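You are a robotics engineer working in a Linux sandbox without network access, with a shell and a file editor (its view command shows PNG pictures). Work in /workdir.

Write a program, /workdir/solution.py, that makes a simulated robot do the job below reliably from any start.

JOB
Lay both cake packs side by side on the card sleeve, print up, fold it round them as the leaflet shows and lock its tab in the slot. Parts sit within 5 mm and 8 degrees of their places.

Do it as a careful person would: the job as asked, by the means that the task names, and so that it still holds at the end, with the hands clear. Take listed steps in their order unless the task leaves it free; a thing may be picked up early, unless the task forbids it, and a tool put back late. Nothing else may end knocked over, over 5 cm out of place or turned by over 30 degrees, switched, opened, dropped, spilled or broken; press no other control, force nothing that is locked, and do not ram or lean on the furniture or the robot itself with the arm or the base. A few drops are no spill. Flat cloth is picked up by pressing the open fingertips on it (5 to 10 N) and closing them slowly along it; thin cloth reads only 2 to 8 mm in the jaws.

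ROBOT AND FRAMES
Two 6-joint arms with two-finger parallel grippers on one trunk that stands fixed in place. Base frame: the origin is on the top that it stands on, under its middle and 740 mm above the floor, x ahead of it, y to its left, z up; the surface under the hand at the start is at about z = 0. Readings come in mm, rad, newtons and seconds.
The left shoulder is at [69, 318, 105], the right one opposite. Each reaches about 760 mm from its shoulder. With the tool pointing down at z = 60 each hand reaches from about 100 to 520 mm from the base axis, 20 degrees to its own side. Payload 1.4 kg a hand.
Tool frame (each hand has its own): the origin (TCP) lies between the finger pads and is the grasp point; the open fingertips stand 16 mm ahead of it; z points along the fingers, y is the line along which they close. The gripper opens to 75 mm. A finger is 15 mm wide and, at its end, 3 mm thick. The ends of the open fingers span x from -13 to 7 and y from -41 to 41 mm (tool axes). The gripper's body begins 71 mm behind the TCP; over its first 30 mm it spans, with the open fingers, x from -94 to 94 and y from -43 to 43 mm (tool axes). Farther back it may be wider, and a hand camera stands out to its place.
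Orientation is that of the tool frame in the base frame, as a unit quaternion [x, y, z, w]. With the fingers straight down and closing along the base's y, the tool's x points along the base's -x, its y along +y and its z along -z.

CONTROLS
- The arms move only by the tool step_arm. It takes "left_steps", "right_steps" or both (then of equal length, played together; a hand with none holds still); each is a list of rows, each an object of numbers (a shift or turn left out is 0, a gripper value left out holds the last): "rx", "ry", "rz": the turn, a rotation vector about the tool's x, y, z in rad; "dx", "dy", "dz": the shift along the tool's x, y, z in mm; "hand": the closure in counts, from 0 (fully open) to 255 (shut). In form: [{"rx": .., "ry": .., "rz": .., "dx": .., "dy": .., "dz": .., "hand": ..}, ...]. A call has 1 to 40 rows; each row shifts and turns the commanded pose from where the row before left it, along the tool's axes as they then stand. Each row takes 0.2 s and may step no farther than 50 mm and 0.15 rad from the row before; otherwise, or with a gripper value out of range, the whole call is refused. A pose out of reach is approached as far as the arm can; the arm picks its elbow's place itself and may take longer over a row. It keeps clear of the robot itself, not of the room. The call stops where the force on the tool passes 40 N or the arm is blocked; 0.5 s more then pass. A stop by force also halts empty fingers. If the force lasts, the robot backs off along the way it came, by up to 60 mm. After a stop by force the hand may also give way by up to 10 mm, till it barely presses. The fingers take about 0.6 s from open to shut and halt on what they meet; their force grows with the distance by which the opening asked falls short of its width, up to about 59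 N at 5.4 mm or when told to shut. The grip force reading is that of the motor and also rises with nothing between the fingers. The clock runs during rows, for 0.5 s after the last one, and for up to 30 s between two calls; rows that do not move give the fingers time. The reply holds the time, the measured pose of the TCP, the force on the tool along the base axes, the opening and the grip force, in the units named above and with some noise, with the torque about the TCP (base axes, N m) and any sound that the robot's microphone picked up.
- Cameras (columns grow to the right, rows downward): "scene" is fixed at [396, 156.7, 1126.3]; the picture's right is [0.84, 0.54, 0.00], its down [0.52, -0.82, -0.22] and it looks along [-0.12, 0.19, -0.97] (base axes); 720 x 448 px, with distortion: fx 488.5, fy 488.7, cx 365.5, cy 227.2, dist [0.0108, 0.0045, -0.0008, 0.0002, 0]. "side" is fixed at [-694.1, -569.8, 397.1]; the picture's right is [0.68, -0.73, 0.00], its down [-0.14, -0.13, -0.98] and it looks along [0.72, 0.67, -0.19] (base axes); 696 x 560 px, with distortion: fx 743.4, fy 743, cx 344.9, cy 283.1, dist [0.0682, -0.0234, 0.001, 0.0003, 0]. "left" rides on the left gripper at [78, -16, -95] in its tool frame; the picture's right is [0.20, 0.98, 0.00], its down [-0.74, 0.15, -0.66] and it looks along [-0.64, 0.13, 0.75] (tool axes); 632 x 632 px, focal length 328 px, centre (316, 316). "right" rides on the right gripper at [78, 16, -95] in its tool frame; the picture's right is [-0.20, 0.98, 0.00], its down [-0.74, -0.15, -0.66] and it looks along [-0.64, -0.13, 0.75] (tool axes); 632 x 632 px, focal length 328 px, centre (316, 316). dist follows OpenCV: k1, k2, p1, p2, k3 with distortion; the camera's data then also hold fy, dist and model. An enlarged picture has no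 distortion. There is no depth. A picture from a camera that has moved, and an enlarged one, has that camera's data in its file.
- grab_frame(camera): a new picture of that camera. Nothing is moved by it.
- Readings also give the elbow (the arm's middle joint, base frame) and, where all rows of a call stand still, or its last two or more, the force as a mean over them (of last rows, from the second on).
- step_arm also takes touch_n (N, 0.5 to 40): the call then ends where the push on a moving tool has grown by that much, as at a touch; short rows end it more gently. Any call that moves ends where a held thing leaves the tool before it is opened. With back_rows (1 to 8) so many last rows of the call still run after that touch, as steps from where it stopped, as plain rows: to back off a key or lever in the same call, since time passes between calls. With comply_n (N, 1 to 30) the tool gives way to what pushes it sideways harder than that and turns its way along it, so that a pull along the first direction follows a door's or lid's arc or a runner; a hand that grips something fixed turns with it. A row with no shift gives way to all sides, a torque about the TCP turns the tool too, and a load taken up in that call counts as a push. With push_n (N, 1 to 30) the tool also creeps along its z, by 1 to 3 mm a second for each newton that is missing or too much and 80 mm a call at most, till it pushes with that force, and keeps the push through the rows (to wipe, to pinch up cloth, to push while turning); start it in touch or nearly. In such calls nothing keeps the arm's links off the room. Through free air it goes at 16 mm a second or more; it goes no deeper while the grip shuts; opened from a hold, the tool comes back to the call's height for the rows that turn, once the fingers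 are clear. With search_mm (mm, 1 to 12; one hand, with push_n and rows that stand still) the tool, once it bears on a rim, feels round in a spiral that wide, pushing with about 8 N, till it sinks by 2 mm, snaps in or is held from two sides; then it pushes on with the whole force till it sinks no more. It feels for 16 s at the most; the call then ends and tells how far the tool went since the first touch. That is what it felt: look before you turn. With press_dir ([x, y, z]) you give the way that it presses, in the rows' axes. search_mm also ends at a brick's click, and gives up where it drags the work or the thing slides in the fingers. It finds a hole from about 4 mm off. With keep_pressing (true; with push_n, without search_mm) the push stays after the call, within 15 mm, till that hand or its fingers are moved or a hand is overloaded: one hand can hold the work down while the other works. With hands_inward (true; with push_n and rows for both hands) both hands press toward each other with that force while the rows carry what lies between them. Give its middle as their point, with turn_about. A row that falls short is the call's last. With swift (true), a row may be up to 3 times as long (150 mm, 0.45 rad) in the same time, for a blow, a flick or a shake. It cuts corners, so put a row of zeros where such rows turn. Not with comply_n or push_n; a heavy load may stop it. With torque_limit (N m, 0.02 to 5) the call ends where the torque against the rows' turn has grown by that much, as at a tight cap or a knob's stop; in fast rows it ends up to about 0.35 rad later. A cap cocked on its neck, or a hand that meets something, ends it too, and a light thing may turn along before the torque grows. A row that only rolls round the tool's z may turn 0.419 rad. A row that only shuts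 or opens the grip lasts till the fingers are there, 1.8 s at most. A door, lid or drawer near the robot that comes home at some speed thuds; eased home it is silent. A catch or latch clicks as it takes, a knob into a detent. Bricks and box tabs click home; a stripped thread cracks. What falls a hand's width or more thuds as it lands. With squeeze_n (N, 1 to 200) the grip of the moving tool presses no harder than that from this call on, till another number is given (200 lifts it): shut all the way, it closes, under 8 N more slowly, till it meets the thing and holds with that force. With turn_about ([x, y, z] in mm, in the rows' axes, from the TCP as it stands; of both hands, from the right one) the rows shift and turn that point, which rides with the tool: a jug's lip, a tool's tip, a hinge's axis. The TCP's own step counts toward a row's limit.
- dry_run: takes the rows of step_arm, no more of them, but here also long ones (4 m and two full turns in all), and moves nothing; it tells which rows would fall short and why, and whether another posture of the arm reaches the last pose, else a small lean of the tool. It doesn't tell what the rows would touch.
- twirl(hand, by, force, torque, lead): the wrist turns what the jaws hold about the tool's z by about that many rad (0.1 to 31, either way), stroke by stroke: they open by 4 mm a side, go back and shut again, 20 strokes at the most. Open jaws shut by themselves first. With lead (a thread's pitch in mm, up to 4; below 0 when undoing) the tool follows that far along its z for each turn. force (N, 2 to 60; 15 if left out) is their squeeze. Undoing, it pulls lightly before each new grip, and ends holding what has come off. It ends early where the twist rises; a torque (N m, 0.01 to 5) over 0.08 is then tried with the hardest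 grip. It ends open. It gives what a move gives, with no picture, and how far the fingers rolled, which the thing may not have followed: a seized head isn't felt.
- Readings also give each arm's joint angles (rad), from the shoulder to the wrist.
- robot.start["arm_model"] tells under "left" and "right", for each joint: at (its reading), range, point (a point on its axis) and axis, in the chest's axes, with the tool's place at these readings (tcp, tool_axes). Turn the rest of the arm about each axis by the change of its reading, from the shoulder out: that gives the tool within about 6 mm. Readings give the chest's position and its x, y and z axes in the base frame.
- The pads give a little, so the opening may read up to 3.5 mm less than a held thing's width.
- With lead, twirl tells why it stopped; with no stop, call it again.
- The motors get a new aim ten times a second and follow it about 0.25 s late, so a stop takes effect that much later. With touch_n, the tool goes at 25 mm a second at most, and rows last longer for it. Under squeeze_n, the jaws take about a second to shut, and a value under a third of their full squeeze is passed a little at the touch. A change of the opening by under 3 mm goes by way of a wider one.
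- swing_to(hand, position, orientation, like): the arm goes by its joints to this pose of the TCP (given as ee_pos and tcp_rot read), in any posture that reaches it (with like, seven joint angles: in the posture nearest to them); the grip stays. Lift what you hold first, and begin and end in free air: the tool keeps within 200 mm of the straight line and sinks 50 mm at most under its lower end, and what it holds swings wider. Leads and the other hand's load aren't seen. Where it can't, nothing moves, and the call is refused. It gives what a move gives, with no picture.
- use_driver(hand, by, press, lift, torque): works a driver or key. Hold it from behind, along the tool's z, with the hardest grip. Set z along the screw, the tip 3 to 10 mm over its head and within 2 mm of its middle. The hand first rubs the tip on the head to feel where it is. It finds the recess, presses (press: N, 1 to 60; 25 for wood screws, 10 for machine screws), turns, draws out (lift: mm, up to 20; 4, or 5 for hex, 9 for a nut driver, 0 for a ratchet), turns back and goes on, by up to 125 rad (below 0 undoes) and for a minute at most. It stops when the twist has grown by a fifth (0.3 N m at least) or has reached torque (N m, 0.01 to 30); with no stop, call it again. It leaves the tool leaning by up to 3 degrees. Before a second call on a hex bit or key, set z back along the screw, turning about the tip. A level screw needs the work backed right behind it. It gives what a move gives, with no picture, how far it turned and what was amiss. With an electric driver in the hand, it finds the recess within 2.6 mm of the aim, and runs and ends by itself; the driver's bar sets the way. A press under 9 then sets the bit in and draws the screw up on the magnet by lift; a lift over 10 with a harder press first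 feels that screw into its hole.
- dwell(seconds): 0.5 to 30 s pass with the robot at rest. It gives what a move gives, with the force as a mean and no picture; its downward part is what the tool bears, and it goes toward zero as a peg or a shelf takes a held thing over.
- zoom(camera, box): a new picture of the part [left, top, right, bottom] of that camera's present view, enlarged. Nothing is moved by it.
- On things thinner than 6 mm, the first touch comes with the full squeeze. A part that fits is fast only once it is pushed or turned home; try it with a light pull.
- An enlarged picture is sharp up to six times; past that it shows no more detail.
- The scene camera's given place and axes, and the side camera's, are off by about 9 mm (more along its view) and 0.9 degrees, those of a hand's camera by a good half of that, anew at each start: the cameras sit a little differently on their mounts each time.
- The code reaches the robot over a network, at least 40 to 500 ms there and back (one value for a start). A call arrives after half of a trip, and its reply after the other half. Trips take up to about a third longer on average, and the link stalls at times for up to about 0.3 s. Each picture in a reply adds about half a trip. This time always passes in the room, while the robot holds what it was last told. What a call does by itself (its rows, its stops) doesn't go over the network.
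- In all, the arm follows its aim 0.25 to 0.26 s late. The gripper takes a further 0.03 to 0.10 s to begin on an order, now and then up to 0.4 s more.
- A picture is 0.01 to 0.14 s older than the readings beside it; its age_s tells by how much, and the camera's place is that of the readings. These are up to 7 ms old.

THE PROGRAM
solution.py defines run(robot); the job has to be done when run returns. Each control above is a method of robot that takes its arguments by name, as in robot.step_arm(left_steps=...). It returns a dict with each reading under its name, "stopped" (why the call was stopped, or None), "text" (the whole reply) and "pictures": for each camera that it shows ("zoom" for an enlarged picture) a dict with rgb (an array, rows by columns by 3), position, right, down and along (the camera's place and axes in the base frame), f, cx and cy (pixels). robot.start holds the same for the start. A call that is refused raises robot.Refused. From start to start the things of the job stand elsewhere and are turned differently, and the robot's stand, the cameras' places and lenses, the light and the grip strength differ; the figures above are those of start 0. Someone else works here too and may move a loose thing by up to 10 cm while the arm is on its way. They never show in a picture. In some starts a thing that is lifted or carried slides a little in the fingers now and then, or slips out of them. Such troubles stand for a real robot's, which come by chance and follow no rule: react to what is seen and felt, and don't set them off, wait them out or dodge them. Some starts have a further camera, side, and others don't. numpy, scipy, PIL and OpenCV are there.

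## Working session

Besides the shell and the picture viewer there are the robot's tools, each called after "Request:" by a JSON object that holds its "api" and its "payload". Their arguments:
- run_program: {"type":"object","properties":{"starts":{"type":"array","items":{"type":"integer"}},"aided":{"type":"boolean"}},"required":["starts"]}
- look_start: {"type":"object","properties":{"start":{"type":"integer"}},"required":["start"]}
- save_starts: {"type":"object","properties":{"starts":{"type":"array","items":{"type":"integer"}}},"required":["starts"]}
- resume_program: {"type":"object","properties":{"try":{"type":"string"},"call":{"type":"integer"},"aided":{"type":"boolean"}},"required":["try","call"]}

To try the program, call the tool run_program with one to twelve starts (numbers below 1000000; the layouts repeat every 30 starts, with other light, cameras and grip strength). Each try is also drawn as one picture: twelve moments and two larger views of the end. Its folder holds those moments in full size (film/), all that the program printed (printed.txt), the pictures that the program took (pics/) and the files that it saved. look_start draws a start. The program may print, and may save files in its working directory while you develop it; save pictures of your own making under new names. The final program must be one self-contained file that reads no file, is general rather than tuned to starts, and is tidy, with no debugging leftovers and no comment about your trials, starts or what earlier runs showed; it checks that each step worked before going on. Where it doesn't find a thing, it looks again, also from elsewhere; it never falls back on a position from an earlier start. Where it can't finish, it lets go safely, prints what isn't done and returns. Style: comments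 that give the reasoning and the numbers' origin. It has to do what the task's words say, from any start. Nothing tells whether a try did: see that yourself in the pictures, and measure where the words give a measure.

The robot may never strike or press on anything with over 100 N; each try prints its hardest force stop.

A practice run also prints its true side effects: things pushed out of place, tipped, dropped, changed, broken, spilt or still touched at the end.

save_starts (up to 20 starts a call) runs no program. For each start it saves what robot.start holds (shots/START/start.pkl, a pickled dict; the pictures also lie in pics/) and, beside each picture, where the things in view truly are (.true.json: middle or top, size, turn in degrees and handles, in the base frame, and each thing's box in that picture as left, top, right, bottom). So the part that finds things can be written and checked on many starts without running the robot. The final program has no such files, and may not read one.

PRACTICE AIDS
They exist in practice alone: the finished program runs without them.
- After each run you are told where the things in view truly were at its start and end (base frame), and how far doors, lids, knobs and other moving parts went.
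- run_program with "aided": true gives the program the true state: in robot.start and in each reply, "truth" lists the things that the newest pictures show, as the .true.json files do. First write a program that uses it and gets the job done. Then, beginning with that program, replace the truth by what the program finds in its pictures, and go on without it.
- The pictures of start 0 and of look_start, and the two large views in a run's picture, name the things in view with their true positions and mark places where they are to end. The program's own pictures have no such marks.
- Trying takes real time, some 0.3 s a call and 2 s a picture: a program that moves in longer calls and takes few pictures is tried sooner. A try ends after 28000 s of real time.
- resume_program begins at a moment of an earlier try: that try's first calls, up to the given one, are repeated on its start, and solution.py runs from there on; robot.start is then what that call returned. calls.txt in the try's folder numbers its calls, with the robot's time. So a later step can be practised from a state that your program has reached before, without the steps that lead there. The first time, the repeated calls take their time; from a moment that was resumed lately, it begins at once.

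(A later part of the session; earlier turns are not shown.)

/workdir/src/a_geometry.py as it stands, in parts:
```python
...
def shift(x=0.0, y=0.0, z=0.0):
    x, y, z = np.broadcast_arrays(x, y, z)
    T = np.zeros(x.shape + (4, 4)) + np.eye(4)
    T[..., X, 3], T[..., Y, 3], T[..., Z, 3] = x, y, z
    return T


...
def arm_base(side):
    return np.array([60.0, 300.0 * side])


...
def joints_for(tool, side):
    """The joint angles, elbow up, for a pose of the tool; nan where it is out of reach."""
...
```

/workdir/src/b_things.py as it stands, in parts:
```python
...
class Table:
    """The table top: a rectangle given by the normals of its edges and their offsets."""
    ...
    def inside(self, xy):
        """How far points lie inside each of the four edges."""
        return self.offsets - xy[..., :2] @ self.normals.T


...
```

```bash
cd /workdir; cat > /tmp/q1.py <<'EOF'
import pickle,glob,json
for f in 'a_geometry','b_things','d_plans': exec(open(f'src/{f}.py').read())
np.set_printoptions(precision=2,suppress=True,linewidth=170)
D=pickle.load(open('dev/survey.pkl','rb'))
for s in range(30):
    st=pickle.load(open(f'shots/{s}/start.pkl','rb'));o=f'{s} side {D[s]["side"]}'
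    for n,sd in(('left',1),('right',-1)):
        T=shift(*st[n+'_ee_pos']);T[:3,:3]=Rotation.from_quat(st[n+'_tcp_rot']).as_matrix();q=joints_for(T,sd)
        o+=f" {n[0]} {np.round(st[n+'_ee_pos'])} dq {np.abs(q-np.delete(st[n+'_joint angles'],2)).max():.2f}"
    tb=Table.__new__(Table);tb.normals,tb.offsets=D[s]['normals'],D[s]['offsets']
    print(o,np.sort(tb.inside(arm_base(D[s]['side']))).round(),{(tuple(t['size']),t['tilt']) for t in D[s]['T'] if t['name']=='cake pack'},list(st['pictures']))
print(st.keys())
EOF
python3 /tmp/q1.py; cut -c1-200 runs/017*/printed.txt | head -20;  cut -c1-200 runs/018*/printed.txt | head
```

```text
0 side 1 l [188. 629. 116.] dq 0.00 r [ 299. -243.  180.] dq 0.00 [ 90. 563. 630. 693.] {((120.0, 50.0, 40.0), 0)} ['scene', 'right', 'left', 'side']
1 side 1 l [187. 630. 121.] dq 0.00 r [ 301. -242.  179.] dq 0.00 [ 87. 497. 533. 691.] {((120.0, 50.0, 40.0), 0)} ['scene', 'right', 'left', 'side']
2 side 1 l [187. 629. 122.] dq 0.00 r [ 300. -242.  179.] dq 0.00 [ 90. 427. 614. 701.] {((120.0, 50.0, 40.0), 0)} ['scene', 'right', 'left', 'side']
3 side 1 l [158. 536. 152.] dq 0.00 r [ 300. -243.  179.] dq 0.00 [ 54. 624. 664. 666.] {((120.0, 50.0, 40.0), 0)} ['scene', 'right', 'left', 'side']
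4 side 1 l [160. 541. 127.] dq 0.00 r [ 300. -245.  180.] dq 0.00 [ 74. 573. 638. 691.] {((120.0, 50.0, 40.0), 0)} ['scene', 'right', 'left', 'side']
5 side -1 l [397. 297. 110.] dq 0.00 r [ 397. -296.  118.] dq 0.00 [248. 448. 504. 720.] {((120.0, 50.0, 40.0), 0)} ['scene', 'right', 'left', 'side']
6 side 1 l [189. 628. 116.] dq 0.00 r [ 299. -243.  179.] dq 0.00 [ -1. 440. 657. 744.] {((120.0, 50.0, 40.0), 0)} ['scene', 'right', 'left', 'side']
7 side 1 l [159. 542. 124.] dq 0.00 r [ 299. -243.  180.] dq 0.00 [ 90. 523. 622. 709.] {((120.0, 50.0, 40.0), 0)} ['scene', 'right', 'left', 'side']
8 side 1 l [160. 542. 128.] dq 0.00 r [ 299. -242.  180.] dq 0.00 [ 82. 491. 630. 693.] {((120.0, 50.0, 40.0), 0)} ['scene', 'right', 'left', 'side']
9 side 1 l [188. 630. 122.] dq 0.00 r [ 298. -243.  179.] dq 0.00 [ 90. 355. 630. 709.] {((120.0, 50.0, 40.0), 0)} ['scene', 'right', 'left', 'side']
10 side 1 l [187. 629. 115.] dq 0.00 r [ 300. -243.  179.] dq 0.00 [126. 536. 578. 712.] {((120.0, 50.0, 40.0), 0)} ['scene', 'right', 'left', 'side']
11 side 1 l [160. 542. 136.] dq 0.00 r [ 300. -243.  179.] dq 0.00 [ 82. 539. 638. 701.] {((120.0, 50.0, 40.0), 0)} ['scene', 'right', 'left', 'side']
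12 side 1 l [160. 542. 137.] dq 0.00 r [ 299. -243.  179.] dq 0.00 [ 67. 536. 645. 704.] {((120.0, 50.0, 40.0), 0)} ['scene', 'right', 'left', 'side']
13 side 1 l [159. 538. 146.] dq 0.00 r [ 300. -242.  179.] dq 0.00 [ 79. 533. 633. 707.] {((120.0, 50.0, 40.0), 0)} ['scene', 'right', 'left', 'side']
14 side 1 l [188. 629. 104.] dq 0.00 r [ 300. -242.  179.] dq 0.00 [ 66. 484. 596. 662.] {((120.0, 50.0, 40.0), 0)} ['scene', 'right', 'left', 'side']
15 side 1 l [186. 625. 113.] dq 0.00 r [ 300. -243.  179.] dq 0.00 [ 90. 483. 518. 701.] {((120.0, 50.0, 40.0), 0)} ['scene', 'right', 'left', 'side']
16 side 1 l [159. 542. 138.] dq 0.00 r [ 300. -243.  179.] dq 0.00 [ 74. 411. 630. 685.] {((120.0, 50.0, 40.0), 0)} ['scene', 'right', 'left', 'side']
17 side 1 l [160. 542. 130.] dq 0.00 r [ 300. -243.  179.] dq 0.00 [ 67. 496. 637. 688.] {((120.0, 50.0, 40.0), 0)} ['scene', 'right', 'left', 'side']
18 side 1 l [188. 629. 122.] dq 0.00 r [ 300. -242.  179.] dq 0.00 [ 66. 613. 619. 662.] {((120.0, 50.0, 40.0), 0)} ['scene', 'right', 'left', 'side']
19 side -1 l [396. 297. 110.] dq 0.00 r [ 188. -629.  117.] dq 0.00 [240. 448. 480. 720.] {((120.0, 50.0, 40.0), 0)} ['scene', 'right', 'left', 'side']
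20 side 1 l [188. 629. 116.] dq 0.00 r [ 300. -242.  179.] dq 0.00 [ 98. 259. 622. 645.] {((120.0, 50.0, 40.0), 0)} ['scene', 'right', 'left', 'side']
21 side 1 l [159. 542. 126.] dq 0.00 r [ 397. -297.  119.] dq 0.00 [104. 440. 592. 784.] {((120.0, 50.0, 40.0), 0)} ['scene', 'right', 'left', 'side']
22 side 1 l [187. 629. 104.] dq 0.00 r [ 298. -243.  176.] dq 0.00 [ 82. 411. 630. 693.] {((120.0, 50.0, 40.0), 0)} ['scene', 'right', 'left', 'side']
23 side 1 l [397. 297. 123.] dq 0.00 r [ 301. -241.  180.] dq 0.00 [ 62. 600. 632. 642.] {((120.0, 50.0, 40.0), 0)} ['scene', 'right', 'left', 'side']
24 side 1 l [187. 629. 122.] dq 0.00 r [ 300. -243.  179.] dq 0.00 [ 94. 480. 576. 586.] {((120.0, 50.0, 40.0), 0)} ['scene', 'right', 'left', 'side']
25 side 1 l [160. 542. 134.] dq 0.00 r [ 297. -243.  176.] dq 0.00 [ 74. 547. 557. 630.] {((120.0, 50.0, 40.0), 0)} ['scene', 'right', 'left', 'side']
26 side 1 l [160. 542. 126.] dq 0.00 r [ 300. -243.  179.] dq 0.00 [ 55. 461. 665. 715.] {((120.0, 50.0, 40.0), 0)} ['scene', 'right', 'left', 'side']
27 side 1 l [188. 629. 108.] dq 0.00 r [ 300. -242.  179.] dq 0.00 [ 66. 539. 646. 685.] {((120.0, 50.0, 40.0), 0)} ['scene', 'right', 'left', 'side']
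28 side 1 l [159. 542. 133.] dq 0.00 r [ 300. -243.  179.] dq 0.00 [ 70. 536. 658. 728.] {((120.0, 50.0, 40.0), 0)} ['scene', 'right', 'left', 'side']
29 side 1 l [187. 628.  98.] dq 0.00 r [ 300. -243.  179.] dq 0.00 [ 66. 259. 565. 638.] {((120.0, 50.0, 40.0), 0)} ['scene', 'right', 'left', 'side']
dict_keys(['stopped', 'text', 'time_s', 'left_ee_pos', 'left_tcp_rot', 'left_contact_force', 'left_torque', 'left_grip_width', 'left_grip_force', 'left_joint angles', 'left_elbow', 'right_ee_pos', 'right_tcp_rot', 'right_contact_force', 'right_torque', 'right_grip_width', 'right_grip_force', 'right_joint angles', 'right_elbow', 'chest position', 'chest axes', 'pictures', 'arm_model'])
 t 110.2 w 74.9 lag [-0.1  0.   0. ] sleeve [305.0, 367.0, 1.0] -122.0 t0 tip [ 0.2 -2.6 96.3] F [-1.1  0.8 -0.5] top=-0.1 tab=20.0 sid=0.1 P[31, -4, 22]90/0 P[-24, 0, 22]90/0 []
above t 113.2 w 74.9 lag [-1.  -3.   2.4] sleeve [305.0, 367.0, 1.0] -122.0 t0 tip [ 7.2  0.8 46.5] F [ 0.7 -0.2 -0.3] top=-0.1 tab=20.0 sid=0.1 P[31, -4, 22]90/0 P[-24, 0, 22]90/0 []
press t 114.7 w 74.9 lag [-0.7 -3.2  6.8] sleeve [305.0, 367.0, 1.0] -122.0 t0 tip [ 7.1  1.1 41. ] F [0.4 0.  5.2] top=-0.1 tab=20.0 sid=0.1 P[31, -4, 22]90/0 P[-24, 0, 22]90/0 []
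10 t 116.0 w 72.0 lag [-0.5 -3.3  6.9] sleeve [305.0, 367.0, 1.0] -122.0 t0 tip [ 7.   1.1 41.1] F [-0.9  0.3  6.4] top=-0.1 tab=20.0 sid=0.1 P[30, -5, 22]90/0 P[-23, 1, 22]90/0 []
20 t 117.2 w 69.1 lag [-0.6 -3.2  7. ] sleeve [305.0, 367.0, 1.0] -122.0 t0 tip [ 6.9  1.  41.1] F [-1.5  1.1  6.2] top=-0.1 tab=20.0 sid=0.1 P[29, -4, 22]90/0 P[-21, 1, 22]90/0 []
30 t 118.5 w 66.2 lag [-1.  -2.9  6.8] sleeve [305.0, 368.0, 1.0] -122.0 t0 tip [ 7.8  1.1 41. ] F [0.5 1.1 6.1] top=-0.1 tab=20.0 sid=0.1 P[30, -4, 22]90/0 P[-21, 1, 22]90/0 []
1 t 120.5 w 65.9 lag [-7.1 -3.   6.4] sleeve [321.0, 373.0, 1.0] -129.0 t0 tip [ 5.6 -5.5 40.8] F [ 3.1 -2.   4.2] top=-0.1 tab=20.0 sid=0.1 P[29, -6, 22]89/0 P[-21, 1, 22]89/0 []
2 t 122.4 w 65.9 lag [-4.9 -2.5  7. ] sleeve [341.0, 380.0, 1.0] -142.0 t0 tip [ 3.2 -8.3 41.3] F [0.6 0.6 5.2] top=-0.1 tab=20.0 sid=0.1 P[29, -5, 22]90/0 P[-21, 1, 22]90/0 []
up t 124.9 w 74.9 lag [-1.3 -3.3 -1.3] sleeve [341.0, 380.0, 1.0] -142.0 t0 tip [ 0.9 -5.4 68.9] F [-0.3 -0.3 -0.1] top=-0.1 tab=20.0 sid=0.1 P[29, -5, 22]90/0 P[-20, 2, 22]90/0 []
press t 133.7 w 74.9 lag [-0.2 -3.7  6.4] sleeve [341.0, 380.0, 1.0] -142.0 t0 tip [ 0.2 -4.2 40.6] F [ 1.2 -2.4  4.9] top=-0.1 tab=20.0 sid=0.1 P[29, -5, 22]90/0 P[-21, 1, 22]90/0 []
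3 t 135.6 w 74.9 lag [-3.9 -7.   5.7] sleeve [355.0, 387.0, 1.0] -152.0 t0 tip [-0.4 -4.8 40.1] F [ 1.5 -1.2  3.6] top=-0.1 tab=20.0 sid=0.1 P[28, -6, 22]90/0 P[-21, 1, 22]90/0 []
4 t 137.4 w 74.9 lag [-6.5 -6.5  6. ] sleeve [363.0, 392.0, 1.0] -160.0 t0 tip [-10.1  -8.8  40.5] F [1.7 0.3 2.8] top=-0.1 tab=20.0 sid=0.1 P[29, -6, 22]88/0 P[-23, 2, 22]89/0 []
5 t 139.3 w 74.9 lag [-6.6 -5.6  5.9] sleeve [374.0, 401.0, 1.0] -171.0 t0 tip [-16.9 -12.8  40.4] F [1.6 0.7 3. ] top=-0.1 tab=20.0 sid=0.1 P[29, -9, 22]86/0 P[-23, 2, 22]89/0 []
6 t 141.2 w 74.9 lag [-7.2 -5.2  6. ] sleeve [388.0, 415.0, 1.0] 174.0 t0 tip [-18.3 -15.   40.5] F [ 1.4 -0.3  3.2] top=-0.1 tab=20.0 sid=0.1 P[30, -8, 23]86/1 P[-22, 2, 22]88/0 []
up t 142.5 w 74.9 lag [-1.4 -3.5 -1.2] sleeve [388.0, 415.0, 1.0] 174.0 t0 tip [-23.8 -17.6  68.9] F [ 2.4  1.1 -1.7] top=-0.1 tab=20.0 sid=0.1 P[30, -8, 22]86/0 P[-22, 2, 22]88/0 []
 t 110.2 w 74.9 lag [-0.1  0.   0. ] sleeve [305.0, 367.0, 1.0] -122.0 t0 tip [ 0.2 -2.6 96.3] F [-1.1  0.8 -0.5] top=-0.1 tab=20.0 sid=0.1 P[31, -4, 22]90/0 P[-24, 0, 22]90/0 []
press t 114.7 w 74.9 lag [-0.8 -3.3  5.9] sleeve [305.0, 367.0, 1.0] -122.0 t0 tip [ 7.3  1.  41.2] F [ 0.4 -0.1  3.9] top=-0.1 tab=20.0 sid=0.1 P[31, -4, 22]90/0 P[-24, 0, 22]90/0 []
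gap t 116.1 w 69.1 lag [-0.7 -3.   6. ] sleeve [305.0, 367.0, 1.0] -122.0 t0 tip [ 6.9  0.9 41.1] F [-0.7  0.4  6.7] top=-0.1 tab=20.0 sid=0.1 P[30, -5, 22]90/0 P[-22, 1, 22]91/0 []
up t 118.9 w 67.7 lag [-1.7 -2.4  0.3] sleeve [305.0, 367.0, 1.0] -122.0 t0 tip [ 7.  -0.2 70.5] F [ 0.6 -0.9  0.5] top=-0.1 tab=20.0 sid=0.1 P[30, -5, 22]90/0 P[-22, 1, 22]91/0 []
press t 127.8 w 67.7 lag [-0.7 -4.7  9.6] sleeve [305.0, 367.0, 1.0] -122.0 t0 tip [154.    1.6   1.8] F [-1.9  0.6  9.7] top=0.0 tab=20.0 sid=0.0 P[30, -5, 22]90/0 P[-22, 1, 22]91/0 []
1 t 129.7 w 67.7 lag [-16.7 -19.8   7.3] sleeve [313.0, 382.0, 1.0] -123.0 t0 tip [148.1   0.5   1.5] F [2.6 0.4 5.6] top=0.0 tab=20.0 sid=-0.0 P[29, -5, 22]90/0 P[-22, 0, 22]91/0 []
2 t 131.7 w 67.7 lag [-18.5 -20.7   6.4] sleeve [333.0, 412.0, 1.0] -124.0 t0 tip [141.2   1.1   1. ] F [4.  0.4 6.1] top=0.0 tab=20.0 sid=-0.0 P[30, -4, 22]90/0 P[-21, 1, 22]90/0 []
3 t 133.5 w 67.7 lag [-18.  -21.4   5.9] sleeve [355.0, 442.0, 1.0] -125.0 t0 tip [133.6   0.9   0.3] F [ 3.1 -0.   5.2] top=0.0 tab=20.0 sid=-0.0 P[30, -5, 22]90/0 P[-21, 1, 22]90/0 []
up t 134.8 w 67.7 lag [-1.6 -6.4 -0.7] sleeve [356.0, 443.0, 1.0] -125.0 t0 tip [112.7   4.9  29.6] F [ 0.7 -0.6 -1.1] top=-0.0 tab=20.0 sid=0.0 P[30, -5, 22]90/0 P[-21, 1, 22]90/0 []
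press t 139.1 w 67.7 lag [-0.1 -4.4  8.9] sleeve [356.0, 443.0, 1.0] -125.0 t0 tip [183.5   2.2   1.2] F [-1.4 -1.   7.9] top=-0.1 tab=20.0 sid=0.0 P[30, -5, 22]90/0 P[-21, 1, 22]90/0 []
```

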